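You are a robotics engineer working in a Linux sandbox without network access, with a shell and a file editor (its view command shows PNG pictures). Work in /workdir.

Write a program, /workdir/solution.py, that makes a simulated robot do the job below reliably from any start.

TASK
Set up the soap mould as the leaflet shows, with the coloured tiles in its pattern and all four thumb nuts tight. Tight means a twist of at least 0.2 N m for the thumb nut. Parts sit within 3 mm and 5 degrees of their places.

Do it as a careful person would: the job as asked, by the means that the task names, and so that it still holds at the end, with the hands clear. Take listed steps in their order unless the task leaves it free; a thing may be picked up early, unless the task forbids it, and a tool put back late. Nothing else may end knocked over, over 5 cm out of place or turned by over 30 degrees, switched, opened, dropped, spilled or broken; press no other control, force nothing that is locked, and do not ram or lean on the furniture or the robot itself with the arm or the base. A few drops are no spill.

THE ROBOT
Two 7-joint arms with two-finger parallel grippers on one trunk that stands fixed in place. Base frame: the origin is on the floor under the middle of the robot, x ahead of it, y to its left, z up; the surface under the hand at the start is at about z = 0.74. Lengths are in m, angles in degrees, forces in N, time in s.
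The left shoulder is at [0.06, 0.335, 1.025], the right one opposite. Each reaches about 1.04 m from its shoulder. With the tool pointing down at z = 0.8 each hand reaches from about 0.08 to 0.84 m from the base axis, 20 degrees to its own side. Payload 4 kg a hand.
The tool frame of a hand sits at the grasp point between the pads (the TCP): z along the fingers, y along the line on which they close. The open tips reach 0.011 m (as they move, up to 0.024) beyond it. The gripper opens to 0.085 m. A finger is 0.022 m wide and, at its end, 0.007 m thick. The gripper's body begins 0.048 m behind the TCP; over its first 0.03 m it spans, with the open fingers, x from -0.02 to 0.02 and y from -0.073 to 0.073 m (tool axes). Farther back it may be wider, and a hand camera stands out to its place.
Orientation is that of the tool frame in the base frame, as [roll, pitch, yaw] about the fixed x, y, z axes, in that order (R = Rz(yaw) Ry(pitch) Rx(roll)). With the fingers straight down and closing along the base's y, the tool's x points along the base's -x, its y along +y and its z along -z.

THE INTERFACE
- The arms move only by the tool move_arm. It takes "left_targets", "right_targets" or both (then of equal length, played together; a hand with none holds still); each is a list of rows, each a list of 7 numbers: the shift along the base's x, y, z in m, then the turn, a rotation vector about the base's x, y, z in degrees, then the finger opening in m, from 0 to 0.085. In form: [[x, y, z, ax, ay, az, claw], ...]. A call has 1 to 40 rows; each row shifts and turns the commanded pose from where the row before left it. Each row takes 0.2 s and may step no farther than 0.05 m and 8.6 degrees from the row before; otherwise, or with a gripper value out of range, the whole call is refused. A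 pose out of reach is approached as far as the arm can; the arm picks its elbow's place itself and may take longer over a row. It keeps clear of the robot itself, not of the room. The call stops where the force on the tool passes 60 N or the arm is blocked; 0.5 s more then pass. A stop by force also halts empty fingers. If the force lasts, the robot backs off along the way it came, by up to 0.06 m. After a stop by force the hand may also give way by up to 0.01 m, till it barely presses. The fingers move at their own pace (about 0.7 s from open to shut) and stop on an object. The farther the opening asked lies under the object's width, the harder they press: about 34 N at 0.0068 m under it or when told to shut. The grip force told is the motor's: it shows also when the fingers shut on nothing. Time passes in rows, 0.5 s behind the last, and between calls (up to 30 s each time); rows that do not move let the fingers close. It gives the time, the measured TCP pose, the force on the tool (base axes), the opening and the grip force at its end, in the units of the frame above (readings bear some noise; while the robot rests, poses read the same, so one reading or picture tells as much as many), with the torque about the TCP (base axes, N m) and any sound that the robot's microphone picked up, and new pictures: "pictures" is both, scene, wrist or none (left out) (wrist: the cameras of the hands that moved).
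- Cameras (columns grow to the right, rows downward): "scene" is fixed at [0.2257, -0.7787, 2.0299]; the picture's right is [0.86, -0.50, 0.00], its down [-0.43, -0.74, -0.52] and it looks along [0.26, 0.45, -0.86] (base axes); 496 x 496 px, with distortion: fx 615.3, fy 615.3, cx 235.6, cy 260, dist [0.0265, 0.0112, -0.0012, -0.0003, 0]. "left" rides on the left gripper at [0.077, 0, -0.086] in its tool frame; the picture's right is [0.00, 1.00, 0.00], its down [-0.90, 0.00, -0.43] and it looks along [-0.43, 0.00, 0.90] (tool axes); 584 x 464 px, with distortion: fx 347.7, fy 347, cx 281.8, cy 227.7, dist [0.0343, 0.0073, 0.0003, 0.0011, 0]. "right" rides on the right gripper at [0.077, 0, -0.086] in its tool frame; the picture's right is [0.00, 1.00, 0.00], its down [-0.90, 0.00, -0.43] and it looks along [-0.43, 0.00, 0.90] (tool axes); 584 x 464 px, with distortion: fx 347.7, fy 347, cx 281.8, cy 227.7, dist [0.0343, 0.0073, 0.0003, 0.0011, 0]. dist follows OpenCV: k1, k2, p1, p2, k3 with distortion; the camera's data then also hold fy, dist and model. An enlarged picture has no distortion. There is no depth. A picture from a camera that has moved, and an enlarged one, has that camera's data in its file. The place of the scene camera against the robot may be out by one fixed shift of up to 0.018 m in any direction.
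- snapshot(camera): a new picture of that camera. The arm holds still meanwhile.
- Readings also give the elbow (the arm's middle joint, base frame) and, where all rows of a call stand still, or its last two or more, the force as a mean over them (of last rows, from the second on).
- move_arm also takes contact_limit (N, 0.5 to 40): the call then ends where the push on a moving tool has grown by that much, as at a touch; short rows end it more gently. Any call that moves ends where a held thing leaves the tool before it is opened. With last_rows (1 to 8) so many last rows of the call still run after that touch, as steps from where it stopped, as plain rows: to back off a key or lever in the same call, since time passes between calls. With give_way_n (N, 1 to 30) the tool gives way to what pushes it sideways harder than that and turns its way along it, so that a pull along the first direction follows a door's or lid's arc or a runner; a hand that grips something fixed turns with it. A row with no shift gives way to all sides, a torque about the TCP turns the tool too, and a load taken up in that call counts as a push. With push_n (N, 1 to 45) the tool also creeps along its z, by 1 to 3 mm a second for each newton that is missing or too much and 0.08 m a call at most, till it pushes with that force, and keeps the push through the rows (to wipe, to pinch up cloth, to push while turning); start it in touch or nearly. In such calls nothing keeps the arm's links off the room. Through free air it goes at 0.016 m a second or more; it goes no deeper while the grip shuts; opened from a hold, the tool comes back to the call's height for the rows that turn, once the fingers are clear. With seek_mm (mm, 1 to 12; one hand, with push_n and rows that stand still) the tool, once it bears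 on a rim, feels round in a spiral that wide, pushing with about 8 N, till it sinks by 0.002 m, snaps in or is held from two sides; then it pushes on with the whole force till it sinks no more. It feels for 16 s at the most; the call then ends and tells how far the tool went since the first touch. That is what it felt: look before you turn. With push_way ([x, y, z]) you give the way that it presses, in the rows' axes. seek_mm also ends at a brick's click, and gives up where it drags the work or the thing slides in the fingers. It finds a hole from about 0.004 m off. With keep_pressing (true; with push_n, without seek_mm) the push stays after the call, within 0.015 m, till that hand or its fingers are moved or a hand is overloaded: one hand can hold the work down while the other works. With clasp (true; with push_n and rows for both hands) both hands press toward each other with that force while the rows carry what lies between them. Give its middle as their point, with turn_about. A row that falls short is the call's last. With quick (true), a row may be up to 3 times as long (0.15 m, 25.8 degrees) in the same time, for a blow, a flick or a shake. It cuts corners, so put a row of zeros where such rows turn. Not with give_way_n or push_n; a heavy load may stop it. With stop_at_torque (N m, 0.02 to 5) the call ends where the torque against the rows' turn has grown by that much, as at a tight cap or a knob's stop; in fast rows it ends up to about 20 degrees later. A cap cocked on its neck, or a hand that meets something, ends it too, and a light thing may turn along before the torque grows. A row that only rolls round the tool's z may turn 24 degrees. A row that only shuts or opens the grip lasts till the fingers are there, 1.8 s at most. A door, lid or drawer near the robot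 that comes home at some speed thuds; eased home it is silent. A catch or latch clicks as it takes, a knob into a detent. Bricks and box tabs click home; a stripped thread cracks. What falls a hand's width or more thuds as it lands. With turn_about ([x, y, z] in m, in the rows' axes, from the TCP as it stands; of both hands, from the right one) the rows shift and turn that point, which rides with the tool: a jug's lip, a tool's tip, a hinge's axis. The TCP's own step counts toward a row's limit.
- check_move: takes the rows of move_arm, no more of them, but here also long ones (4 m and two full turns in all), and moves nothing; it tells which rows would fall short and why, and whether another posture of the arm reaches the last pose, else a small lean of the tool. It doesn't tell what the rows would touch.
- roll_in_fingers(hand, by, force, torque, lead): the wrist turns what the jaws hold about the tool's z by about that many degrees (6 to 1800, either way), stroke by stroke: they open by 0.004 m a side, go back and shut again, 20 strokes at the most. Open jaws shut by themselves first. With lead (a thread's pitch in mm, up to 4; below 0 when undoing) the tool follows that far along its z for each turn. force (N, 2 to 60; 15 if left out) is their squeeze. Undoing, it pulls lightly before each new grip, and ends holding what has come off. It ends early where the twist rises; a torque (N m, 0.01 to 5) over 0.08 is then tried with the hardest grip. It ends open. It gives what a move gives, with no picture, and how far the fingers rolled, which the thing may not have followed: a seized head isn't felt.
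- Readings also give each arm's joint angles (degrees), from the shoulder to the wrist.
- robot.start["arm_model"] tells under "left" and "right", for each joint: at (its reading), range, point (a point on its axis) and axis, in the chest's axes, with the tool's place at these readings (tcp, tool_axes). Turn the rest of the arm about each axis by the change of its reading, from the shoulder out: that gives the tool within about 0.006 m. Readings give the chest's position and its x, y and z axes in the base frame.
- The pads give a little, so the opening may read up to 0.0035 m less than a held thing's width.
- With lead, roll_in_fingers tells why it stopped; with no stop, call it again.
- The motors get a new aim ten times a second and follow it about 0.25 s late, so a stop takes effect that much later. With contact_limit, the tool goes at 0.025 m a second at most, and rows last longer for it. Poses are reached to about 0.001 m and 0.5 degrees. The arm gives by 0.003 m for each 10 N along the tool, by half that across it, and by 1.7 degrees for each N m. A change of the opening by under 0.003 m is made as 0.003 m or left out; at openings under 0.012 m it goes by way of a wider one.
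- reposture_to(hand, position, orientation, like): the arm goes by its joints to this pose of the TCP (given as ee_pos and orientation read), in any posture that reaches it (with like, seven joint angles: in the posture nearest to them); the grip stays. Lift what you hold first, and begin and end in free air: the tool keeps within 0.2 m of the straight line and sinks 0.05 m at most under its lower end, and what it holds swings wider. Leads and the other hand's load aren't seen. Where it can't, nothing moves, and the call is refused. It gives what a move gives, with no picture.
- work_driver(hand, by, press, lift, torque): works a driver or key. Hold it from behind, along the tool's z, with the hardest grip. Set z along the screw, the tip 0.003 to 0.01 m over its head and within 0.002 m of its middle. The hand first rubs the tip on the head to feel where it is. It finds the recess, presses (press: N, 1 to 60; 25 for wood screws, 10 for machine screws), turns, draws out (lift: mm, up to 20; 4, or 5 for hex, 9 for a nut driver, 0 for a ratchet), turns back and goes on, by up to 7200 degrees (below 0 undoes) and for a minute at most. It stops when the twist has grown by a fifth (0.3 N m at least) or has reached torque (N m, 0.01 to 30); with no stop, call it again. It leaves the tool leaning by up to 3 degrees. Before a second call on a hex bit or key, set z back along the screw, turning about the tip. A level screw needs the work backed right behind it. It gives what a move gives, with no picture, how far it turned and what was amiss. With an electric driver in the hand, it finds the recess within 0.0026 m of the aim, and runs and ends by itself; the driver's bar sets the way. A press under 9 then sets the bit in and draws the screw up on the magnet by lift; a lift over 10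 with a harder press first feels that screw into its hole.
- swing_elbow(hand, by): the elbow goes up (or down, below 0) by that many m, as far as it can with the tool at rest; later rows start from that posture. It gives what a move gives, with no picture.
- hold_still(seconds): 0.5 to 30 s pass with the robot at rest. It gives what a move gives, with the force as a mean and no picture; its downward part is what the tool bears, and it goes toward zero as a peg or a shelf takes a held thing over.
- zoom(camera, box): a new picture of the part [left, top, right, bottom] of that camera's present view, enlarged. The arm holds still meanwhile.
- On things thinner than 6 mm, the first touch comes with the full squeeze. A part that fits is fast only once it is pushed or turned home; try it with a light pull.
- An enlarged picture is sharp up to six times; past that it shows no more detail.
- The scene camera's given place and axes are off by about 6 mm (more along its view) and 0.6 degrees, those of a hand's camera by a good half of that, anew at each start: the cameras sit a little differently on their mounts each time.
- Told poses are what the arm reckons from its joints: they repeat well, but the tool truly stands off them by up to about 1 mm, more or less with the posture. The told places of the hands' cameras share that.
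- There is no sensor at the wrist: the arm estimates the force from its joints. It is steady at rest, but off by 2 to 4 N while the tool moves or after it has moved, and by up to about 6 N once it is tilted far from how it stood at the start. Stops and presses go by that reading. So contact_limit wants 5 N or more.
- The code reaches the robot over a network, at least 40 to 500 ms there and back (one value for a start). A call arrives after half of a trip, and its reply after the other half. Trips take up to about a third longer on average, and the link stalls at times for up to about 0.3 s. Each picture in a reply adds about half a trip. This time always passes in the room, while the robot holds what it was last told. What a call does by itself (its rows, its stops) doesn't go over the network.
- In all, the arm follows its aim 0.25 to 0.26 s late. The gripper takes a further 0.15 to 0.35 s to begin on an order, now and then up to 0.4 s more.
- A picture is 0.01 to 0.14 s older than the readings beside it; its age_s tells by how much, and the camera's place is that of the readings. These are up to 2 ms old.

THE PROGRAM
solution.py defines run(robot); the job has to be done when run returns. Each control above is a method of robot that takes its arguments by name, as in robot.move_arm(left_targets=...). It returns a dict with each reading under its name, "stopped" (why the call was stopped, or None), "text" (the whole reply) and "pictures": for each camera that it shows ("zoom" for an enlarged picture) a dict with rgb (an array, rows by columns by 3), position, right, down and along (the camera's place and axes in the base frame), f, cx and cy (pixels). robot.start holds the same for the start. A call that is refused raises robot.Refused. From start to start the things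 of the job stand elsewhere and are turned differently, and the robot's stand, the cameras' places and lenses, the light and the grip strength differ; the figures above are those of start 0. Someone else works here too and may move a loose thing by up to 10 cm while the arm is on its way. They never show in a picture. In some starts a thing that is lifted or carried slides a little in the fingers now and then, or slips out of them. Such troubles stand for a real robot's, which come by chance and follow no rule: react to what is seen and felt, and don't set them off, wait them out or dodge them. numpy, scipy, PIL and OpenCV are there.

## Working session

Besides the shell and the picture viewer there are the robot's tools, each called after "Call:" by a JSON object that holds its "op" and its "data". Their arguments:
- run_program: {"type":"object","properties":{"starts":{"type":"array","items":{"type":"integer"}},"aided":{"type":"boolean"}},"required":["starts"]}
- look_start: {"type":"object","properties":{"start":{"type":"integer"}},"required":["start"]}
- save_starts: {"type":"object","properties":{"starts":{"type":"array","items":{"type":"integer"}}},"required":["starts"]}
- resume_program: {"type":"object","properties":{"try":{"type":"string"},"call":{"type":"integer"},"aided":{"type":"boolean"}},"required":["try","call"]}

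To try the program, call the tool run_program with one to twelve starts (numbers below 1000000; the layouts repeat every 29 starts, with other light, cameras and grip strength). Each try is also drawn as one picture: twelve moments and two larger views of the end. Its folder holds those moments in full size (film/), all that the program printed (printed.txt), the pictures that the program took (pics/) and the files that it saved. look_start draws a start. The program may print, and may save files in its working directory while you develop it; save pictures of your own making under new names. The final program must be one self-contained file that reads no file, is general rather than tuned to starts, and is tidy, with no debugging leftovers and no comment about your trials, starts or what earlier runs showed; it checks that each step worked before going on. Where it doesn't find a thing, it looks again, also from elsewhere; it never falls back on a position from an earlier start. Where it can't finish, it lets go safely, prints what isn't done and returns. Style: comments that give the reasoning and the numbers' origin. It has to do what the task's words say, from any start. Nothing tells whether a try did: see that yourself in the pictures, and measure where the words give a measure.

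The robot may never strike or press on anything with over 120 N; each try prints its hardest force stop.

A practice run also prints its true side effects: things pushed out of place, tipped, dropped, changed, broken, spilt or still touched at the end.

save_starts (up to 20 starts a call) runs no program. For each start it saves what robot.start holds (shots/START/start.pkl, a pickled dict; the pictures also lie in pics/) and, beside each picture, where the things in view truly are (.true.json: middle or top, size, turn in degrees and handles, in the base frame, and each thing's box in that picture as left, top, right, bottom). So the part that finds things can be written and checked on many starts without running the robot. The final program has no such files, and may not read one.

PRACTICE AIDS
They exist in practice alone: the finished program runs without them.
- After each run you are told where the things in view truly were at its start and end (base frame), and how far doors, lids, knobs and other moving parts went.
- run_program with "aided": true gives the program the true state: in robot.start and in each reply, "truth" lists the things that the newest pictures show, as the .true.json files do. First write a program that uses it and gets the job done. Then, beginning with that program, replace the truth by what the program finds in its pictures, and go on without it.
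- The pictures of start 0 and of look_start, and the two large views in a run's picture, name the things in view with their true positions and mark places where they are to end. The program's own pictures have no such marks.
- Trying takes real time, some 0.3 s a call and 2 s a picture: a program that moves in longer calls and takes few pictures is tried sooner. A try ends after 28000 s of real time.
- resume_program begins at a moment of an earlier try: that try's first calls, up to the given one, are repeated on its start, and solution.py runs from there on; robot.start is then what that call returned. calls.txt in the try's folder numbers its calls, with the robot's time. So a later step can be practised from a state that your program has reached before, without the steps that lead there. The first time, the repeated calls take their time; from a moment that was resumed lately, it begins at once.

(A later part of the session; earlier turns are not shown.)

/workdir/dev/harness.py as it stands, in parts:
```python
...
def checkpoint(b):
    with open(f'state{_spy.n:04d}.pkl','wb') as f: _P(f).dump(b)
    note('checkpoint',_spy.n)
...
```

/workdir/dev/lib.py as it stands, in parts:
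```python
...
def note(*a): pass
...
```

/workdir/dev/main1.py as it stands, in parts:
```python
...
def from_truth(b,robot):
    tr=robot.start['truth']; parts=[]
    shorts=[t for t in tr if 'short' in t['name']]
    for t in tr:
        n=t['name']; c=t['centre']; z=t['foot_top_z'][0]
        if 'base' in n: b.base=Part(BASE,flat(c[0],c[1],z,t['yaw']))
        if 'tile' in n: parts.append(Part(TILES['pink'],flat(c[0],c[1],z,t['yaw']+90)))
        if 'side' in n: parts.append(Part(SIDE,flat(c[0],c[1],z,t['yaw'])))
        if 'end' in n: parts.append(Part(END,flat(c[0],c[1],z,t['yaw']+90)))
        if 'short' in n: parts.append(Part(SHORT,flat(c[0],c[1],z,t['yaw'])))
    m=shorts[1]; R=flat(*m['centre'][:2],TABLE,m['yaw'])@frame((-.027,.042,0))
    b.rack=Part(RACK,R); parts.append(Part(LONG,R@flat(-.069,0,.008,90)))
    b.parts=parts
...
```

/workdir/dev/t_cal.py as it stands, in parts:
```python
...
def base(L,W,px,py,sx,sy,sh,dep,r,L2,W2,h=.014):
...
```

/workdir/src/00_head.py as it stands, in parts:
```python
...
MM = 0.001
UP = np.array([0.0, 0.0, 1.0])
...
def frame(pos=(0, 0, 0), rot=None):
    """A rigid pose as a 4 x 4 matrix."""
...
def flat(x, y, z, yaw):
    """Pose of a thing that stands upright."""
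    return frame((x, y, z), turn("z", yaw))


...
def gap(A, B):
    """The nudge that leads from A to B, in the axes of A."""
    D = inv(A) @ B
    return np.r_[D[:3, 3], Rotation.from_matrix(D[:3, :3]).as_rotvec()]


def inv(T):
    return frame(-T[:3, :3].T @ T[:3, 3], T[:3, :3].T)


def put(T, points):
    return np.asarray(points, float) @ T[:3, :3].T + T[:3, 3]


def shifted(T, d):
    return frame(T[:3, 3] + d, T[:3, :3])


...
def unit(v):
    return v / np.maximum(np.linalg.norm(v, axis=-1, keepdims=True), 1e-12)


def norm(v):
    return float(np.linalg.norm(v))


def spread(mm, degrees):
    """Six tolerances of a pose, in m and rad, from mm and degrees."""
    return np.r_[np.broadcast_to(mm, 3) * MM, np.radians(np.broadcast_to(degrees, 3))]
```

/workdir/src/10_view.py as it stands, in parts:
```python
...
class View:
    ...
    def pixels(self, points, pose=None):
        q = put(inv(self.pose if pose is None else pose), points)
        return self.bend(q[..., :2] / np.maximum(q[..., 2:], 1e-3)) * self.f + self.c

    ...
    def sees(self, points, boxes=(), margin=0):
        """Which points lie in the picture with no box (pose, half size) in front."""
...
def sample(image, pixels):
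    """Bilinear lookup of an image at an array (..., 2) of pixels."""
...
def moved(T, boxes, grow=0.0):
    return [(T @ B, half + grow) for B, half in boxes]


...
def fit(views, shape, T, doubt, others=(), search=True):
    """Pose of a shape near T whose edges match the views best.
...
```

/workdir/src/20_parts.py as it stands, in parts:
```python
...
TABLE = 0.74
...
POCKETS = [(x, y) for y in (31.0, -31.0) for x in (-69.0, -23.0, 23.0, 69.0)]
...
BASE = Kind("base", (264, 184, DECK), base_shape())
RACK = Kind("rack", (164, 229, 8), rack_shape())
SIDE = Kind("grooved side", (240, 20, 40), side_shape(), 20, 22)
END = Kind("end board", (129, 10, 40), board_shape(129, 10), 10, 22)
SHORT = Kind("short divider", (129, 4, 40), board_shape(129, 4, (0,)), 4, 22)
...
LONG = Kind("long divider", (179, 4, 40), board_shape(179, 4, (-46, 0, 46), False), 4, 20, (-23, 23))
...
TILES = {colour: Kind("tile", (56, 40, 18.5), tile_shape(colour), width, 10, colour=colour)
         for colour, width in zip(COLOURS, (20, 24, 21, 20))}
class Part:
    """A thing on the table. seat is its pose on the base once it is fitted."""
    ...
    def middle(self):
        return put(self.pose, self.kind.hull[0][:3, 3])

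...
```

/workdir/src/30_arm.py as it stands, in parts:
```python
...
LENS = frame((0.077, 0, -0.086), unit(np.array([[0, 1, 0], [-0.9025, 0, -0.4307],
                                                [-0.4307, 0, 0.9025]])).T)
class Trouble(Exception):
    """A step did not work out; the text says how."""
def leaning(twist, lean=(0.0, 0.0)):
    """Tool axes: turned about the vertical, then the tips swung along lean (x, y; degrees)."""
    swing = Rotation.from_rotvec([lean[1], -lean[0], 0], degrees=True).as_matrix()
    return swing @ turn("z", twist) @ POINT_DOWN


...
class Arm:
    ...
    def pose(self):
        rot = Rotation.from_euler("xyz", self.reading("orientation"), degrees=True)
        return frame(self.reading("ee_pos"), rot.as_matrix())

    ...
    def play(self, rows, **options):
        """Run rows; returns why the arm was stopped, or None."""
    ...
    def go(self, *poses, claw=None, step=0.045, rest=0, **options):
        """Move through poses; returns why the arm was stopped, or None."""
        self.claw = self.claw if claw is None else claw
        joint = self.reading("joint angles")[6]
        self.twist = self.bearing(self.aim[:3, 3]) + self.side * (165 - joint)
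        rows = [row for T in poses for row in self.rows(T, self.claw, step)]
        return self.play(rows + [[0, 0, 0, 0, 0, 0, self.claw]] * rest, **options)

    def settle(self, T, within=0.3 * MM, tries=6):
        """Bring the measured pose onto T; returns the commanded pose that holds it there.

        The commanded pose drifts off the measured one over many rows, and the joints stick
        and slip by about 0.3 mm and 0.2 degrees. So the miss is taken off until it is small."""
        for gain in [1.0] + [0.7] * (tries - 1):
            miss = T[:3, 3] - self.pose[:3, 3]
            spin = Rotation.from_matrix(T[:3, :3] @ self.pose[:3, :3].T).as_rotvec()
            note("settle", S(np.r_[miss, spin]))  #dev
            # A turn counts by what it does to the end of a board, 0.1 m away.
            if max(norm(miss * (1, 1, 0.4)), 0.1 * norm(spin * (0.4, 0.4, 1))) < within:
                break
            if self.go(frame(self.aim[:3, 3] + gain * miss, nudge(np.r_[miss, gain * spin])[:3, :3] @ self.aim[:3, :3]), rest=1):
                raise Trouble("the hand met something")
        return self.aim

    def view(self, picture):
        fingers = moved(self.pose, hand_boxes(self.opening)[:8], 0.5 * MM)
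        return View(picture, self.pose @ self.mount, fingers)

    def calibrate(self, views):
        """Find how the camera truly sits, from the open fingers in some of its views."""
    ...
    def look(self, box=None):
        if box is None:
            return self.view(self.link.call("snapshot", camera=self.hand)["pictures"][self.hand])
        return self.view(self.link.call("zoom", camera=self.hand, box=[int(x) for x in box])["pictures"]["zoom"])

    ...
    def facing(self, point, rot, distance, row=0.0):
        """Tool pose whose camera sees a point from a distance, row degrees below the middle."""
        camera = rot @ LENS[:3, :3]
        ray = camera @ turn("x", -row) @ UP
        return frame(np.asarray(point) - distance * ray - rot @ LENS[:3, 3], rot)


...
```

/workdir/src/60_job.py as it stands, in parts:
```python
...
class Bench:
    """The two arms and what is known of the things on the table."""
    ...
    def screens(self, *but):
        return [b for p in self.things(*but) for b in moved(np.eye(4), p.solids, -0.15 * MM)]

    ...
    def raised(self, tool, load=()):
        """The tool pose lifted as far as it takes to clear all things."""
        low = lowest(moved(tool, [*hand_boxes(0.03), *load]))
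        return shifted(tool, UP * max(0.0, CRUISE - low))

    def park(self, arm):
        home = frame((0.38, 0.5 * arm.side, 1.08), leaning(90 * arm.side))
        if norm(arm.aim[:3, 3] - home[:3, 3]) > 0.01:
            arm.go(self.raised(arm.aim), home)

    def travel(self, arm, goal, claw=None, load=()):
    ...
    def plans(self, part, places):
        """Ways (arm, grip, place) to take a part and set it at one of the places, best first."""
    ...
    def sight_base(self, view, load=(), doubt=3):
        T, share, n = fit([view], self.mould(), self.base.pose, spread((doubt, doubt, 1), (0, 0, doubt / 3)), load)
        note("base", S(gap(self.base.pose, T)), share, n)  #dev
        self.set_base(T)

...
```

```bash
cd /workdir
python - <<'E'
s=open('/workdir/src/30_arm.py').read()
a=s.index('    def settle(self'); b=s.index('    def view(self')
s=s[:a]+'''    def settle(self, T, within=0.4 * MM):
        """Go to T and take off what the measured pose misses.

        The joints stick and slip by about 0.3 mm and 0.2 degrees in every move, so
        each further miss is taken off by a smaller share."""
        for gain in (1.0, 1.0, 0.6, 0.4):
            miss = T[:3, 3] - self.pose[:3, 3]
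            spin = Rotation.from_matrix(T[:3, :3] @ self.pose[:3, :3].T).as_rotvec()
            note("settle", S(np.r_[miss, spin]))  #dev
            # A turn counts by what it does to the end of a board, 0.1 m away.
            if max(norm(miss * (1, 1, 0.3)), 0.1 * norm(spin * (0.4, 0.4, 1))) < within:
                break
            rot = Rotation.from_rotvec(gain * spin).as_matrix()
            self.move(frame(self.aim[:3, 3] + gain * miss, rot @ self.aim[:3, :3]), rest=1)

    def move(self, *poses, **options):
        """Like go, for a way that ought to be free."""
        stopped = self.go(*poses, **options)
        if stopped:
            raise Trouble(f"the {self.hand} arm was stopped: {stopped}")

    def grip(self, opening):
        self.claw = opening
        self.play([[0, 0, 0, 0, 0, 0, opening]])

'''+s[b:]
open('/workdir/src/30_arm.py','w').write(s)
E
cat > dev/main4.py <<'E'

def S(d): return np.round(np.asarray(d)*[1e3,1e3,1e3,57.3,57.3,57.3],2)
def from_truth(b,robot):
    tr=robot.start['truth']; parts=[]
    shorts=[t for t in tr if 'short' in t['name']]
    for t in tr:
        n=t['name']; c=t['centre']; z=t['foot_top_z'][0]
        if 'base' in n: b.base=Part(BASE,flat(c[0],c[1],z,t['yaw']))
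        if 'tile' in n: parts.append(Part(TILES['pink'],flat(c[0],c[1],z,t['yaw']+90)))
        if 'side' in n: parts.append(Part(SIDE,flat(c[0],c[1],z,t['yaw'])))
        if 'end' in n:
            parts.append(Part(END,flat(c[0],c[1],z,t['yaw']+90))); parts[-1].skip=t['tilt']>2
        if 'short' in n: parts.append(Part(SHORT,flat(c[0],c[1],z,t['yaw'])))
    yaw=shorts[0]['yaw']; m=sorted(shorts,key=lambda t:put(inv(flat(0,0,0,yaw)),t['centre'])[1])[1]
    R=flat(*m['centre'][:2],TABLE,m['yaw'])@frame((-.027,.042,0))
    b.rack=Part(RACK,R); parts.append(Part(LONG,R@flat(-.069,0,.008,90)))
    b.parts=parts
    views={}
    for a in b.arms:
        vs=[]
        for y in (.46,.23,0):
            b.travel(a,a.facing((0.6,y*a.side,TABLE),leaning(90*a.side,(0,-12*a.side)),.42,-13.5),claw=.085); vs.append(a.look())
        note('calib',a.calibrate(vs),S(gap(LENS,a.mount))); views[a.hand]=vs
    b.travel(a,frame((.62,-.1,1.08),leaning(0,(30,0)))); a.look()
    allv=views['left']+views['right']
    for p in parts:
        if p.kind is SIDE:
            r=[fit(views['left'],SIDE.shape,p.pose@flat(0,0,0,k),spread((2,2,1),(0,0,1))) for k in (0,180)]
            note('side',[x[1] for x in r]); p.pose=max(r,key=lambda x:x[1])[0]
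        if p.kind.colour:
            v=sorted([v for v in allv if v.sees(p.middle[None])[0]],key=lambda v:norm(v.eye-p.middle))
            if v:
                rgb=sample(v[0].rgb,v[0].pixels(p.middle[None]))[0]; R_,G_,B_=rgb
                c='blue' if B_>R_*1.2 and B_>G_ else 'green' if G_>R_*1.15 else 'yellow' if G_>B_*1.3 else 'pink'
                p.kind=TILES[c]

def seats(kind):
    if kind is SIDE: return [[flat(0,k*.070,.0147,90+90*k)] for k in (1,-1)]
    if kind is END: return [[flat(x,0,.0147,a) for a in (90,-90)] for x in (-.0954,.0954)]
    if kind is SHORT: return [[flat(x,0,.0147,a) for a in (90,-90)] for x in (-.046,0,.046)]
    if kind is LONG: return [[flat(0,0,.0147,a) for a in (0,180)]]
    return [[flat(x*MM,y*MM,.0117,a) for a in (90,-90)] for x,y in POCKETS]

CROSS=[(0,1.5),(0,0),(2.2,0),(-2.2,0),(0,0),(0,-1.2),(0,0)]
RING=[(1.6,0),(0,1.6),(-1.6,0),(0,-1.6),(1.6,0),(0,0)]
WAY={SIDE:(50.3,0,RING),END:(40,-2.5,CROSS),SHORT:(40,-2.5,CROSS),LONG:(40,0,[(2.2,0),(-2.2,0),(0,0)])}
def fit_part(b,parts,options):
    places=[b.base.pose@s for s in options]
    for part in parts:
        pl=b.plans(part,places)
        if pl: break
    else: note('no plan'); return False
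    arm,grip,place=pl[0]; seat=options[[i for i,p in enumerate(places) if p is place][0]]
    note('=====',part,arm.hand,grip.lean); part.skip=True
    kind=part.kind
    take=part.pose@grip.tool
    arm.aim=arm.pose
    b.travel(arm,b.raised(take@frame((0,0,-.05))),claw=grip.open)
    T,share,n=fit([arm.look()],kind.shape,part.pose,spread((4,4,1),(0,0,3)),b.screens(part))
    note('pick',S(gap(part.pose,T)),share,n)
    if share<.5: note('MOVED?'); arm.move(shifted(arm.aim,UP*.15),claw=.085); arm.look(); return False
    part.pose=T; take=T@grip.tool; arm.aim=arm.pose
    arm.move(take@frame((0,0,-.035)))
    st=arm.go(shifted(take,arm.aim[:3,3]-arm.pose[:3,3]),contact_limit=10)
    arm.grip(0.); note('grip',st,arm.opening,S(gap(take,arm.pose)))
    if abs(arm.opening-grip.width)>.003: note('BAD GRIP'); arm.look(); arm.grip(grip.open); arm.move(shifted(arm.aim,UP*.1)); arm.look(); return False
    e=gap(take,arm.pose); arm.held=inv(grip.tool@frame((e[0],0,e[2])))
    arm.look()
    load=moved(arm.held,[kind.hull])
    entry,aside,pattern=WAY.get(kind,(3,0,RING)); entry*=MM
    def tool(h,x=0,y=0): return b.base.pose@seat@frame((x*MM,y*MM,h))@inv(arm.held)
    height=lambda: (inv(b.base.pose@seat)@arm.pose@arm.held)[2,3]
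    arm.aim=arm.pose
    arm.move(shifted(arm.aim,UP*.02),step=.01)
    b.travel(arm,b.raised(tool(0),load),load=load)
    v=arm.look()
    T,share,n=fit([v],kind.shape,arm.pose@arm.held,spread((4,.5,6),(.3,5,3 if kind.colour else .3)))
    note('in hand',S(gap(arm.pose@arm.held,T)),share,n,'w',arm.opening)
    if kind.colour: arm.held=inv(arm.pose)@T
    part.pose=arm.pose@arm.held
    b.sight_base(v,part.solids)
    arm.aim=arm.pose
    arm.settle(tool(entry+.008,0,aside))
    top=arm.aim; h0=height()
    st=arm.go(shifted(top,-UP*(h0-entry+.0035)),step=.0015,contact_limit=7)
    note('land',bool(st),(height()-entry)*1e3,arm.force)
    R=(b.base.pose@seat)[:3,:3]
    mid=frame([*top[:2,3],arm.aim[2,3]-(.0025 if st else 0)],top[:3,:3]); 
    path=[mid]+[shifted(mid,R@np.array([x,y-aside,-1.5*(k+1)/len(pattern)])*MM) for k,(x,y) in enumerate(pattern)]
    arm.go(*path,step=.0011)
    note('swept',(height()-entry)*1e3,'lag',(arm.pose[2,3]-arm.aim[2,3])*1e3,arm.force,S(gap(tool(height()),arm.pose)))
    if entry>.01:
        st=arm.go(shifted(arm.aim,-UP*(height()-.004)),step=.004,contact_limit=10)
        if not st: st=arm.go(shifted(arm.aim,-UP*(height()+.004)),step=.0015,contact_limit=10)
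    note('bottom',bool(st),height()*1e3,arm.force)
    if height()>.003: note('HIGH'); arm.look()
    if kind in (SIDE,END):
        out=unit((b.base.pose@seat)[:3,3]*[1,1,0]-b.base.pose[:3,3]*[1,1,0])
        arm.go(shifted(arm.aim,(UP*.003 if not st else 0)+out*.0018),step=.001)
    arm.grip(grip.width+.010)
    arm.aim=arm.pose
    arm.move(b.raised(shifted(arm.aim,UP*.06)),rest=1)
    part.seat=seat; part.pose=b.base.pose@seat
    v=arm.look(); b.sight_base(v)
    T,share,n=fit([v],kind.shape,part.pose,spread((2,2,2),(2,2,1)),b.screens(part)); note('fitted',S(gap(part.pose,T)),share,n)
    return True

def run(robot):
    b=Bench(robot); from_truth(b,robot)
    for kind in (None,SIDE,END,SHORT,LONG):
        for o in seats(kind):
            parts=[p for p in b.parts if (p.kind is kind or kind is None and p.kind.colour) and not getattr(p,'skip',0)]
            try: ok=fit_part(b,parts,o)
            except Trouble as t:
                note('TROUBLE',t); ok=False
                for a in b.arms:
                    if a.claw==0: a.look(); a.aim=a.pose; a.go(shifted(a.aim,UP*.12),claw=.085); a.look()
            if not ok and kind in (SIDE,SHORT): break
        if not ok and kind in (SIDE,SHORT): break
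    for a in b.arms: b.park(a)
    checkpoint(b)
E
dev/mk dev/main4.py; python - <<'E'
import json
for k in range(29):
    t=json.load(open(f'/workdir/shots/{k}/pics/000_scene.true.json'))['things']
    b=[x for x in t if 'base' in x['name']][0]
    print(k,b['centre'][:2],b['yaw'],len(t),end=' | ')
E
```

```text
0 [0.583, -0.012] 167.0 16 | 1 [0.683, -0.061] 88.0 16 | 2 [0.633, -0.021] 90.0 16 | 3 [0.537, 0.015] 3.0 16 | 4 [0.632, 0.004] -73.0 16 | 5 [0.544, 0.057] 176.0 16 | 6 [0.735, 0.068] -90.0 16 | 7 [0.54, -0.05] -90.0 16 | 8 [0.491, 0.14] 6.0 16 | 9 [0.689, -0.042] 10.0 16 | 10 [0.565, 0.1] 9.0 16 | 11 [0.59, -0.05] -90.0 16 | 12 [0.533, 0.065] -97.0 16 | 13 [0.698, -0.012] -94.0 16 | 14 [0.524, -0.07] -90.0 16 | 15 [0.568, 0.068] -24.0 16 | 16 [0.675, 0.131] 175.0 16 | 17 [0.623, 0.023] 87.0 16 | 18 [0.611, -0.119] -90.0 16 | 19 [0.673, -0.104] -82.0 16 | 20 [0.572, 0.044] -49.0 16 | 21 [0.635, -0.051] -86.0 16 | 22 [0.632, -0.045] -85.0 16 | 23 [0.571, -0.001] -84.0 16 | 24 [0.539, 0.104] -173.0 16 | 25 [0.649, 0.073] -90.0 16 | 26 [0.46, 0.049] 172.0 16 | 27 [0.578, -0.089] -95.0 16 | 28 [0.71, -0.053] -85.0 16 | 
```

Call:
{"op": "run_program", "data": {"starts": [41,42,43,44,45,46,47,48,49,50,51,52], "aided": true}}

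```text
start 41: the program ran to its end; ended at 578 s after 315 calls; force stops 0; side effects: none; picture: runs/019_start41/film.png
truly, at the start (base frame, m): soap mould base middle [0.533, 0.065, 0.772], turned -97.0 degrees; mould tile middle [0.612, -0.357, 0.749], turned -76.0 degrees; mould tile middle [0.359, -0.088, 0.749], turned 92.0 degrees; mould tile middle [0.44, -0.126, 0.749], turned -177.0 degrees; mould tile middle [0.615, -0.26, 0.749], turned 15.0 degrees; mould tile middle [0.364, -0.191, 0.749], turned 27.0 degrees; mould tile middle [0.709, 0.138, 0.749], turned -168.0 degrees; mould tile middle [0.466, -0.216, 0.749], turned 149.0 degrees; mould tile middle [0.519, -0.312, 0.749], turned -36.0 degrees; grooved side middle [0.482, 0.366, 0.76], turned -91.0 degrees; grooved side middle [0.375, 0.381, 0.76], turned 105.0 degrees; end board middle [0.652, 0.456, 0.768], turned -92.0 degrees; end board middle [0.46, 0.552, 0.76], turned -90.0 degrees; short divider middle [0.65, 0.371, 0.768], turned -2.0 degrees; short divider middle [0.649, 0.329, 0.768], turned -2.0 degrees; short divider middle [0.648, 0.287, 0.768], turned -2.0 degrees
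truly, at the end (base frame, m): soap mould base middle [0.533, 0.065, 0.772], turned -97.0 degrees; mould tile middle [0.572, 0.13, 0.761], turned -97.0 degrees; mould tile middle [0.567, 0.083, 0.761], turned 84.0 degrees; mould tile middle [0.561, 0.038, 0.761], turned -97.0 degrees; mould tile middle [0.556, -0.008, 0.761], turned -97.0 degrees; mould tile middle [0.51, 0.137, 0.761], turned 84.0 degrees; mould tile middle [0.505, 0.09, 0.761], turned -97.0 degrees; mould tile middle [0.5, 0.045, 0.761], turned -97.0 degrees; mould tile middle [0.495, -0.001, 0.761], turned -96.0 degrees; grooved side middle [0.603, 0.057, 0.775], turned -97.0 degrees; grooved side middle [0.463, 0.073, 0.775], turned 83.0 degrees; end board middle [0.543, 0.16, 0.775], turned -96.0 degrees; end board middle [0.522, -0.03, 0.775], turned -97.0 degrees; short divider middle [0.539, 0.11, 0.775], turned -6.0 degrees; short divider middle [0.533, 0.064, 0.775], turned -7.0 degrees; short divider middle [0.528, 0.019, 0.775], turned -6.0 degrees

start 42: the program ran to its end; ended at 454 s after 260 calls; force stops 0; side effects: none; picture: runs/019_start42/film.png
truly, at the start (base frame, m): soap mould base middle [0.698, -0.012, 0.772], turned -94.0 degrees; mould tile middle [0.886, -0.044, 0.749], turned -161.0 degrees; mould tile middle [0.53, -0.033, 0.749], turned -39.0 degrees; mould tile middle [0.864, -0.228, 0.749], turned 161.0 degrees; mould tile middle [0.533, -0.122, 0.749], turned 0.0 degrees; mould tile middle [0.56, -0.212, 0.749], turned 172.0 degrees; mould tile middle [0.79, -0.209, 0.749], turned 157.0 degrees; mould tile middle [0.751, -0.355, 0.749], turned -163.0 degrees; mould tile middle [0.74, -0.511, 0.749], turned 86.0 degrees;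 grooved side middle [0.477, 0.274, 0.76], turned -94.0 degrees; grooved side middle [0.549, 0.316, 0.76], turned 99.0 degrees; end board middle [0.787, 0.449, 0.765], turned 155.0 degrees; end board middle [0.75, 0.347, 0.768], turned -108.0 degrees; short divider middle [0.736, 0.307, 0.768], turned -18.0 degrees; short divider middle [0.723, 0.267, 0.768], turned -18.0 degrees; short divider middle [0.71, 0.228, 0.768], turned -18.0 degrees
truly, at the end (base frame, m): soap mould base middle [0.698, -0.012, 0.772], turned -94.0 degrees; mould tile middle [0.886, -0.044, 0.749], turned -161.0 degrees; mould tile middle [0.733, 0.055, 0.761], turned 86.0 degrees; mould tile middle [0.864, -0.228, 0.749], turned 161.0 degrees; mould tile middle [0.73, 0.009, 0.761], turned 86.0 degrees; mould tile middle [0.727, -0.037, 0.761], turned -93.0 degrees; mould tile middle [0.724, -0.083, 0.761], turned 87.0 degrees; mould tile middle [0.671, 0.059, 0.761], turned -94.0 degrees; mould tile middle [0.668, 0.012, 0.761], turned 86.0 degrees; grooved side middle [0.768, -0.016, 0.775], turned -94.0 degrees; grooved side middle [0.627, -0.007, 0.775], turned 86.0 degrees; end board middle [0.787, 0.449, 0.765], turned 155.0 degrees; end board middle [0.704, 0.083, 0.775], turned -94.0 degrees; short divider middle [0.701, 0.034, 0.775], turned -4.0 degrees; short divider middle [0.698, -0.012, 0.775], turned -4.0 degrees; short divider middle [0.695, -0.058, 0.775], turned -4.0 degrees

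start 43: the program ran to its end; ended at 537 s after 297 calls; force stops 0; side effects: none; picture: runs/019_start43/film.png
truly, at the start (base frame, m): soap mould base middle [0.524, -0.07, 0.772], turned -90.0 degrees; mould tile middle [0.368, -0.206, 0.749], turned -140.0 degrees; mould tile middle [0.451, -0.341, 0.749], turned -90.0 degrees; mould tile middle [0.64, -0.511, 0.749], turned -22.0 degrees; mould tile middle [0.38, -0.424, 0.749], turned 18.0 degrees; mould tile middle [0.644, -0.352, 0.749], turned 22.0 degrees; mould tile middle [0.441, -0.56, 0.749], turned 69.0 degrees; mould tile middle [0.469, -0.42, 0.749], turned -25.0 degrees; mould tile middle [0.656, -0.269, 0.749], turned 124.0 degrees; grooved side middle [0.434, 0.204, 0.76], turned -96.0 degrees; grooved side middle [0.36, 0.311, 0.76], turned -96.0 degrees; end board middle [0.633, 0.446, 0.765], turned -39.0 degrees; end board middle [0.542, 0.095, 0.76], turned -91.0 degrees; short divider middle [0.609, 0.295, 0.768], turned 15.0 degrees; short divider middle [0.62, 0.255, 0.768], turned 15.0 degrees; short divider middle [0.631, 0.214, 0.768], turned 15.0 degrees
truly, at the end (base frame, m): soap mould base middle [0.524, -0.07, 0.772], turned -90.0 degrees; mould tile middle [0.555, -0.001, 0.761], turned -90.0 degrees; mould tile middle [0.555, -0.047, 0.761], turned -90.0 degrees; mould tile middle [0.556, -0.093, 0.761], turned -90.0 degrees; mould tile middle [0.555, -0.138, 0.761], turned 90.0 degrees; mould tile middle [0.493, -0.002, 0.761], turned 90.0 degrees; mould tile middle [0.493, -0.048, 0.761], turned 90.0 degrees; mould tile middle [0.494, -0.094, 0.761], turned -90.0 degrees; mould tile middle [0.494, -0.139, 0.761], turned 91.0 degrees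; grooved side middle [0.595, -0.069, 0.775], turned -90.0 degrees; grooved side middle [0.454, -0.07, 0.775], turned 90.0 degrees; end board middle [0.633, 0.446, 0.765], turned -39.0 degrees; end board middle [0.524, 0.026, 0.775], turned -90.0 degrees; short divider middle [0.524, -0.024, 0.775], turned 0.0 degrees; short divider middle [0.524, -0.07, 0.775], turned 0.0 degrees; short divider middle [0.525, -0.116, 0.775], turned 1.0 degrees

start 44: the program ran to its end; ended at 546 s after 281 calls; force stops 0; side effects: none; picture: runs/019_start44/film.png
truly, at the start (base frame, m): soap mould base middle [0.568, 0.068, 0.772], turned -24.0 degrees; mould tile middle [0.658, -0.278, 0.749], turned -75.0 degrees; mould tile middle [0.542, -0.298, 0.749], turned -77.0 degrees; mould tile middle [0.652, -0.354, 0.749], turned 50.0 degrees; mould tile middle [0.364, -0.057, 0.749], turned -91.0 degrees; mould tile middle [0.632, -0.495, 0.749], turned 160.0 degrees; mould tile middle [0.418, -0.269, 0.749], turned -122.0 degrees; mould tile middle [0.414, -0.181, 0.749], turned 159.0 degrees; mould tile middle [0.398, -0.375, 0.749], turned 11.0 degrees; grooved side middle [0.43, 0.348, 0.76], turned -92.0 degrees; grooved side middle [0.366, 0.461, 0.76], turned 95.0 degrees; end board middle [0.626, 0.531, 0.745], turned 103.0 degrees; end board middle [0.502, 0.32, 0.76], turned -172.0 degrees; short divider middle [0.662, 0.38, 0.768], turned 4.0 degrees; short divider middle [0.665, 0.338, 0.768], turned 4.0 degrees; short divider middle [0.667, 0.296, 0.768], turned 4.0 degrees
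truly, at the end (base frame, m): soap mould base middle [0.568, 0.068, 0.772], turned -24.0 degrees; mould tile middle [0.72, -0.318, 0.749], turned -75.0 degrees; mould tile middle [0.559, 0.106, 0.761], turned -24.0 degrees; mould tile middle [0.601, 0.088, 0.761], turned 157.0 degrees; mould tile middle [0.643, 0.068, 0.761], turned 156.0 degrees; mould tile middle [0.492, 0.068, 0.761], turned 156.0 degrees; mould tile middle [0.534, 0.049, 0.761], turned -24.0 degrees; mould tile middle [0.576, 0.03, 0.761], turned 156.0 degrees; mould tile middle [0.619, 0.012, 0.761], turned 157.0 degrees; grooved side middle [0.596, 0.133, 0.775], turned -24.0 degrees; grooved side middle [0.54, 0.003, 0.775], turned 156.0 degrees; end board middle [0.626, 0.531, 0.745], turned 103.0 degrees; end board middle [0.479, 0.106, 0.775], turned 157.0 degrees; short divider middle [0.525, 0.087, 0.775], turned -113.0 degrees; short divider middle [0.567, 0.068, 0.775], turned -113.0 degrees; short divider middle [0.609, 0.05, 0.775], turned -113.0 degrees

start 45: the program ran to its end; ended at 348 s after 192 calls; force stops 0; side effects: none; picture: runs/019_start45/film.png
truly, at the start (base frame, m): soap mould base middle [0.675, 0.131, 0.772], turned 175.0 degrees; mould tile middle [0.618, -0.442, 0.749], turned -116.0 degrees; mould tile middle [0.724, -0.039, 0.749], turned -119.0 degrees; mould tile middle [0.494, -0.209, 0.749], turned 176.0 degrees; mould tile middle [0.488, -0.298, 0.749], turned 3.0 degrees; mould tile middle [0.798, -0.382, 0.749], turned 83.0 degrees; mould tile middle [0.691, -0.221, 0.749], turned 37.0 degrees; mould tile middle [0.569, -0.102, 0.749], turned -170.0 degrees; mould tile middle [0.868, -0.137, 0.749], turned -44.0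 degrees; grooved side middle [0.536, 0.422, 0.76], turned -93.0 degrees; grooved side middle [0.488, 0.522, 0.76], turned 90.0 degrees; end board middle [0.742, 0.511, 0.745], turned -52.0 degrees; end board middle [0.67, 0.586, 0.76], turned -48.0 degrees; short divider middle [0.737, 0.375, 0.768], turned 5.0 degrees; short divider middle [0.741, 0.333, 0.768], turned 5.0 degrees; short divider middle [0.745, 0.291, 0.768], turned 5.0 degrees
truly, at the end (base frame, m): soap mould base middle [0.675, 0.131, 0.772], turned 175.0 degrees; mould tile middle [0.696, 0.098, 0.761], turned -4.0 degrees; mould tile middle [0.741, 0.094, 0.761], turned 175.0 degrees; mould tile middle [0.65, 0.102, 0.761], turned 176.0 degrees; mould tile middle [0.604, 0.105, 0.761], turned -4.0 degrees; mould tile middle [0.702, 0.16, 0.761], turned 175.0 degrees; mould tile middle [0.746, 0.157, 0.761], turned -5.0 degrees; mould tile middle [0.655, 0.163, 0.761], turned 175.0 degrees; mould tile middle [0.609, 0.167, 0.761], turned -4.0 degrees; grooved side middle [0.669, 0.06, 0.775], turned 175.0 degrees; grooved side middle [0.531, 0.484, 0.75], turned 79.0 degrees; end board middle [0.742, 0.511, 0.745], turned -52.0 degrees; end board middle [0.67, 0.586, 0.76], turned -48.0 degrees; short divider middle [0.737, 0.375, 0.768], turned 5.0 degrees; short divider middle [0.741, 0.333, 0.768], turned 5.0 degrees; short divider middle [0.745, 0.291, 0.768], turned 5.0 degrees

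start 46: the program ran to its end; ended at 484 s after 299 calls; force stops 0; side effects: none; picture: runs/019_start46/film.png
truly, at the start (base frame, m): soap mould base middle [0.623, 0.023, 0.772], turned 87.0 degrees; mould tile middle [0.755, -0.291, 0.749], turned 26.0 degrees; mould tile middle [0.737, -0.158, 0.749], turned -89.0 degrees; mould tile middle [0.637, -0.514, 0.749], turned -141.0 degrees; mould tile middle [0.784, 0.119, 0.749], turned -141.0 degrees; mould tile middle [0.599, -0.368, 0.749], turned -161.0 degrees; mould tile middle [0.467, 0.128, 0.749], turned 39.0 degrees; mould tile middle [0.5, -0.447, 0.749], turned -44.0 degrees; mould tile middle [0.848, -0.375, 0.749], turned 111.0 degrees; grooved side middle [0.544, 0.448, 0.76], turned 94.0 degrees; grooved side middle [0.455, 0.336, 0.76], turned 81.0 degrees; end board middle [0.815, 0.448, 0.745], turned -87.0 degrees; end board middle [0.734, 0.488, 0.76], turned 83.0 degrees; short divider middle [0.757, 0.308, 0.768], turned 4.0 degrees; short divider middle [0.76, 0.267, 0.768], turned 4.0 degrees; short divider middle [0.763, 0.225, 0.768], turned 4.0 degrees
truly, at the end (base frame, m): soap mould base middle [0.623, 0.023, 0.772], turned 88.0 degrees; mould tile middle [0.589, -0.045, 0.761], turned 88.0 degrees; mould tile middle [0.592, 0.0, 0.761], turned -92.0 degrees; mould tile middle [0.594, 0.047, 0.761], turned -92.0 degrees; mould tile middle [0.596, 0.093, 0.761], turned -92.0 degrees; mould tile middle [0.651, -0.048, 0.761], turned -92.0 degrees; mould tile middle [0.654, -0.002, 0.761], turned 87.0 degrees; mould tile middle [0.656, 0.044, 0.761], turned -92.0 degrees; mould tile middle [0.657, 0.09, 0.761], turned 87.0 degrees; grooved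 side middle [0.553, 0.026, 0.775], turned 88.0 degrees; grooved side middle [0.694, 0.019, 0.775], turned -92.0 degrees; end board middle [0.815, 0.448, 0.745], turned -88.0 degrees; end board middle [0.62, -0.073, 0.775], turned 87.0 degrees; short divider middle [0.622, -0.023, 0.775], turned -2.0 degrees; short divider middle [0.624, 0.023, 0.775], turned -2.0 degrees; short divider middle [0.626, 0.068, 0.775], turned -3.0 degrees

start 47: the program ran to its end; ended at 584 s after 314 calls; force stops 0; side effects: none; picture: runs/019_start47/film.png
truly, at the start (base frame, m): soap mould base middle [0.611, -0.119, 0.772], turned -90.0 degrees; mould tile middle [0.738, -0.462, 0.749], turned 59.0 degrees; mould tile middle [0.458, -0.39, 0.749], turned 148.0 degrees; mould tile middle [0.495, -0.574, 0.749], turned -15.0 degrees; mould tile middle [0.876, -0.403, 0.749], turned -134.0 degrees; mould tile middle [0.833, -0.566, 0.749], turned 58.0 degrees; mould tile middle [0.679, -0.357, 0.749], turned 55.0 degrees; mould tile middle [0.468, -0.308, 0.749], turned -59.0 degrees; mould tile middle [0.552, -0.355, 0.749], turned 139.0 degrees; grooved side middle [0.485, 0.212, 0.76], turned -81.0 degrees; grooved side middle [0.402, 0.154, 0.76], turned 86.0 degrees; end board middle [0.643, 0.25, 0.768], turned -78.0 degrees; end board middle [0.625, 0.425, 0.76], turned -6.0 degrees; short divider middle [0.661, 0.167, 0.768], turned 12.0 degrees; short divider middle [0.669, 0.126, 0.768], turned 12.0 degrees; short divider middle [0.677, 0.085, 0.768], turned 12.0 degrees
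truly, at the end (base frame, m): soap mould base middle [0.611, -0.119, 0.772], turned -90.0 degrees; mould tile middle [0.642, -0.051, 0.761], turned 90.0 degrees; mould tile middle [0.642, -0.097, 0.761], turned 90.0 degrees; mould tile middle [0.642, -0.143, 0.761], turned -90.0 degrees; mould tile middle [0.642, -0.189, 0.761], turned -90.0 degrees; mould tile middle [0.58, -0.051, 0.761], turned 90.0 degrees; mould tile middle [0.58, -0.097, 0.761], turned 90.0 degrees; mould tile middle [0.58, -0.143, 0.761], turned -90.0 degrees; mould tile middle [0.58, -0.189, 0.761], turned 90.0 degrees; grooved side middle [0.682, -0.12, 0.775], turned -90.0 degrees; grooved side middle [0.54, -0.12, 0.775], turned 90.0 degrees; end board middle [0.611, -0.024, 0.775], turned -90.0 degrees; end board middle [0.612, -0.216, 0.775], turned -90.0 degrees; short divider middle [0.612, -0.074, 0.775], turned 0.0 degrees; short divider middle [0.611, -0.12, 0.775], turned 0.0 degrees; short divider middle [0.611, -0.166, 0.775], turned 0.0 degrees

start 48: the program ran to its end; ended at 496 s after 307 calls; force stops 0; side effects: none; picture: runs/019_start48/film.png
truly, at the start (base frame, m): soap mould base middle [0.673, -0.104, 0.772], turned -82.0 degrees; mould tile middle [0.681, -0.379, 0.749], turned -177.0 degrees; mould tile middle [0.496, -0.565, 0.749], turned 134.0 degrees; mould tile middle [0.563, -0.349, 0.749], turned 2.0 degrees; mould tile middle [0.868, -0.296, 0.749], turned -127.0 degrees; mould tile middle [0.768, -0.345, 0.749], turned -36.0 degrees; mould tile middle [0.607, -0.471, 0.749], turned 142.0 degrees; mould tile middle [0.503, -0.224, 0.749], turned -91.0 degrees; mould tile middle [0.677, -0.306, 0.749], turned 81.0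 degrees; grooved side middle [0.531, 0.08, 0.76], turned -88.0 degrees; grooved side middle [0.479, 0.17, 0.76], turned 86.0 degrees; end board middle [0.707, 0.271, 0.768], turned -92.0 degrees; end board middle [0.634, 0.361, 0.76], turned 115.0 degrees; short divider middle [0.704, 0.186, 0.768], turned -2.0 degrees; short divider middle [0.702, 0.144, 0.768], turned -2.0 degrees; short divider middle [0.701, 0.102, 0.768], turned -2.0 degrees
truly, at the end (base frame, m): soap mould base middle [0.673, -0.104, 0.772], turned -82.0 degrees; mould tile middle [0.687, -0.467, 0.749], turned -179.0 degrees; mould tile middle [0.7, -0.077, 0.761], turned 98.0 degrees; mould tile middle [0.707, -0.123, 0.761], turned -82.0 degrees; mould tile middle [0.713, -0.168, 0.761], turned -82.0 degrees; mould tile middle [0.632, -0.041, 0.761], turned -82.0 degrees; mould tile middle [0.639, -0.086, 0.761], turned 98.0 degrees; mould tile middle [0.646, -0.131, 0.761], turned -82.0 degrees; mould tile middle [0.652, -0.176, 0.761], turned 98.0 degrees; grooved side middle [0.743, -0.095, 0.775], turned -82.0 degrees; grooved side middle [0.603, -0.115, 0.775], turned 98.0 degrees; end board middle [0.659, -0.01, 0.775], turned -82.0 degrees; end board middle [0.687, -0.2, 0.775], turned 98.0 degrees; short divider middle [0.667, -0.059, 0.775], turned 8.0 degrees; short divider middle [0.673, -0.104, 0.775], turned 8.0 degrees; short divider middle [0.68, -0.15, 0.775], turned 8.0 degrees

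start 49: the program ran to its end; ended at 476 s after 291 calls; force stops 0; side effects: none; picture: runs/019_start49/film.png
truly, at the start (base frame, m): soap mould base middle [0.572, 0.044, 0.772], turned -49.0 degrees; mould tile middle [0.681, -0.297, 0.749], turned -36.0 degrees; mould tile middle [0.525, -0.245, 0.749], turned -169.0 degrees; mould tile middle [0.734, -0.434, 0.749], turned 18.0 degrees; mould tile middle [0.551, -0.17, 0.749], turned -106.0 degrees; mould tile middle [0.698, -0.162, 0.749], turned -93.0 degrees; mould tile middle [0.791, 0.041, 0.749], turned -92.0 degrees; mould tile middle [0.77, -0.244, 0.749], turned -135.0 degrees; mould tile middle [0.637, -0.475, 0.749], turned 168.0 degrees; grooved side middle [0.531, 0.353, 0.76], turned -87.0 degrees; grooved side middle [0.477, 0.382, 0.76], turned 83.0 degrees; end board middle [0.696, 0.558, 0.745], turned -127.0 degrees; end board middle [0.76, 0.18, 0.76], turned 178.0 degrees; short divider middle [0.684, 0.385, 0.768], turned -4.0 degrees; short divider middle [0.681, 0.343, 0.768], turned -4.0 degrees; short divider middle [0.677, 0.301, 0.768], turned -4.0 degrees
truly, at the end (base frame, m): soap mould base middle [0.572, 0.044, 0.772], turned -49.0 degrees; mould tile middle [0.55, 0.116, 0.761], turned -49.0 degrees; mould tile middle [0.581, 0.082, 0.761], turned 131.0 degrees; mould tile middle [0.611, 0.047, 0.761], turned 131.0 degrees; mould tile middle [0.642, 0.012, 0.761], turned -49.0 degrees; mould tile middle [0.504, 0.075, 0.761], turned -49.0 degrees; mould tile middle [0.534, 0.041, 0.761], turned -49.0 degrees; mould tile middle [0.564, 0.006, 0.761], turned -49.0 degrees; mould tile middle [0.595, -0.028, 0.761], turned 131.0 degrees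; grooved side middle [0.625, 0.091, 0.775], turned -49.0 degrees; grooved side middle [0.519, -0.002, 0.775], turned 131.0 degrees; end board middle [0.696, 0.558, 0.745], turned -127.0 degrees; end board middle [0.508, 0.115, 0.775], turned -49.0 degrees; short divider middle [0.542, 0.078, 0.775], turned 41.0 degrees; short divider middle [0.572, 0.044, 0.775], turned 41.0 degrees; short divider middle [0.602, 0.009, 0.775], turned 41.0 degrees

start 50: the program ran to its end; ended at 503 s after 313 calls; force stops 0; side effects: none; picture: runs/019_start50/film.png
truly, at the start (base frame, m): soap mould base middle [0.635, -0.051, 0.772], turned -86.0 degrees; mould tile middle [0.718, -0.241, 0.749], turned 37.0 degrees; mould tile middle [0.508, -0.315, 0.749], turned -174.0 degrees; mould tile middle [0.695, -0.534, 0.749], turned -113.0 degrees; mould tile middle [0.433, -0.454, 0.749], turned 150.0 degrees; mould tile middle [0.586, -0.498, 0.749], turned 83.0 degrees; mould tile middle [0.635, -0.234, 0.749], turned -98.0 degrees; mould tile middle [0.475, -0.15, 0.749], turned -119.0 degrees; mould tile middle [0.649, -0.329, 0.749], turned 165.0 degrees; grooved side middle [0.46, 0.228, 0.76], turned -98.0 degrees; grooved side middle [0.399, 0.156, 0.76], turned -90.0 degrees; end board middle [0.67, 0.339, 0.768], turned 9.0 degrees; end board middle [0.56, 0.434, 0.76], turned -59.0 degrees; short divider middle [0.618, 0.236, 0.768], turned 1.0 degrees; short divider middle [0.619, 0.194, 0.768], turned 1.0 degrees; short divider middle [0.619, 0.152, 0.768], turned 1.0 degrees
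truly, at the end (base frame, m): soap mould base middle [0.635, -0.051, 0.772], turned -86.0 degrees; mould tile middle [0.661, 0.02, 0.761], turned 94.0 degrees; mould tile middle [0.664, -0.027, 0.761], turned 94.0 degrees; mould tile middle [0.668, -0.072, 0.761], turned -86.0 degrees; mould tile middle [0.671, -0.118, 0.761], turned 94.0 degrees; mould tile middle [0.599, 0.015, 0.761], turned 94.0 degrees; mould tile middle [0.602, -0.031, 0.761], turned -86.0 degrees; mould tile middle [0.606, -0.077, 0.761], turned -86.0 degrees; mould tile middle [0.609, -0.123, 0.761], turned 94.0 degrees; grooved side middle [0.705, -0.047, 0.775], turned -86.0 degrees; grooved side middle [0.564, -0.057, 0.775], turned 94.0 degrees; end board middle [0.629, 0.044, 0.775], turned 94.0 degrees; end board middle [0.642, -0.147, 0.775], turned -86.0 degrees; short divider middle [0.632, -0.005, 0.775], turned 4.0 degrees; short divider middle [0.635, -0.051, 0.775], turned 4.0 degrees; short divider middle [0.639, -0.097, 0.775], turned -176.0 degrees

start 51: the program ran to its end; ended at 493 s after 284 calls; force stops 0; side effects: none; picture: runs/019_start51/film.png
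truly, at the start (base frame, m): soap mould base middle [0.632, -0.045, 0.772], turned -85.0 degrees; mould tile middle [0.631, -0.417, 0.749], turned 169.0 degrees; mould tile middle [0.586, -0.322, 0.749], turned 62.0 degrees; mould tile middle [0.751, -0.449, 0.749], turned -146.0 degrees; mould tile middle [0.727, -0.558, 0.749], turned 56.0 degrees; mould tile middle [0.494, -0.332, 0.749], turned 67.0 degrees; mould tile middle [0.751, -0.239, 0.749], turned -135.0 degrees; mould tile middle [0.474, -0.057, 0.749], turned -23.0 degrees; mould tile middle [0.476, -0.407, 0.749], turned -174.0 degrees; grooved side middle [0.439, 0.118, 0.76], turned 92.0 degrees; grooved side middle [0.48, 0.25, 0.76], turned 90.0 degrees; end board middle [0.669, 0.441, 0.764], turned -171.0 degrees; end board middle [0.754, 0.261, 0.76], turned 4.0 degrees; short divider middle [0.649, 0.27, 0.768], turned -11.0 degrees; short divider middle [0.641, 0.228, 0.768], turned -11.0 degrees; short divider middle [0.632, 0.187, 0.768], turned -11.0 degrees
truly, at the end (base frame, m): soap mould base middle [0.632, -0.045, 0.772], turned -85.0 degrees; mould tile middle [0.656, 0.027, 0.761], turned 95.0 degrees; mould tile middle [0.661, -0.02, 0.761], turned 95.0 degrees; mould tile middle [0.665, -0.066, 0.761], turned -85.0 degrees; mould tile middle [0.669, -0.111, 0.761], turned 95.0 degrees; mould tile middle [0.595, 0.022, 0.761], turned 95.0 degrees; mould tile middle [0.72, -0.312, 0.749], turned -132.0 degrees; mould tile middle [0.603, -0.071, 0.761], turned -85.0 degrees; mould tile middle [0.607, -0.117, 0.761], turned -85.0 degrees; grooved side middle [0.702, -0.039, 0.775], turned -85.0 degrees; grooved side middle [0.562, -0.051, 0.775], turned 95.0 degrees; end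 board middle [0.669, 0.441, 0.764], turned -171.0 degrees; end board middle [0.624, 0.05, 0.775], turned 95.0 degrees; short divider middle [0.628, 0.0, 0.775], turned 5.0 degrees; short divider middle [0.632, -0.045, 0.775], turned 5.0 degrees; short divider middle [0.637, -0.091, 0.775], turned 5.0 degrees

start 52: the program ran to its end; ended at 514 s after 315 calls; force stops 0; side effects: none; picture: runs/019_start52/film.png
truly, at the start (base frame, m): soap mould base middle [0.571, -0.001, 0.772], turned -84.0 degrees; mould tile middle [0.542, -0.52, 0.749], turned 109.0 degrees; mould tile middle [0.496, -0.316, 0.749], turned 66.0 degrees; mould tile middle [0.763, -0.429, 0.749], turned 129.0 degrees; mould tile middle [0.398, -0.07, 0.749], turned -52.0 degrees; mould tile middle [0.58, -0.39, 0.749], turned 61.0 degrees; mould tile middle [0.477, -0.22, 0.749], turned 48.0 degrees; mould tile middle [0.738, -0.185, 0.749], turned -169.0 degrees; mould tile middle [0.616, -0.29, 0.749], turned 104.0 degrees; grooved side middle [0.499, 0.424, 0.76], turned 100.0 degrees; grooved side middle [0.432, 0.286, 0.76], turned -90.0 degrees; end board middle [0.702, 0.456, 0.76], turned -107.0 degrees; end board middle [0.597, 0.506, 0.76], turned 6.0 degrees; short divider middle [0.7, 0.277, 0.768], turned -4.0 degrees; short divider middle [0.697, 0.236, 0.768], turned -4.0 degrees; short divider middle [0.694, 0.194, 0.768], turned -4.0 degrees
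truly, at the end (base frame, m): soap mould base middle [0.571, -0.001, 0.772], turned -84.0 degrees; mould tile middle [0.595, 0.071, 0.761], turned 96.0 degrees; mould tile middle [0.6, 0.025, 0.761], turned 96.0 degrees; mould tile middle [0.604, -0.02, 0.761], turned 96.0 degrees; mould tile middle [0.609, -0.066, 0.761], turned -84.0 degrees; mould tile middle [0.533, 0.065, 0.761], turned 96.0 degrees; mould tile middle [0.537, 0.019, 0.761], turned 96.0 degrees; mould tile middle [0.542, -0.027, 0.761], turned 95.0 degrees; mould tile middle [0.547, -0.073, 0.761], turned 95.0 degrees; grooved side middle [0.641, 0.006, 0.775], turned -84.0 degrees; grooved side middle [0.501, -0.008, 0.775], turned 96.0 degrees; end board middle [0.562, 0.095, 0.775], turned -84.0 degrees; short divider middle [0.567, 0.045, 0.775], turned 6.0 degrees; short divider middle [0.571, -0.001, 0.775], turned 6.0 degrees; short divider middle [0.576, -0.047, 0.775], turned 6.0 degrees; long divider middle [0.571, -0.001, 0.775], turned -84.0 degrees
```

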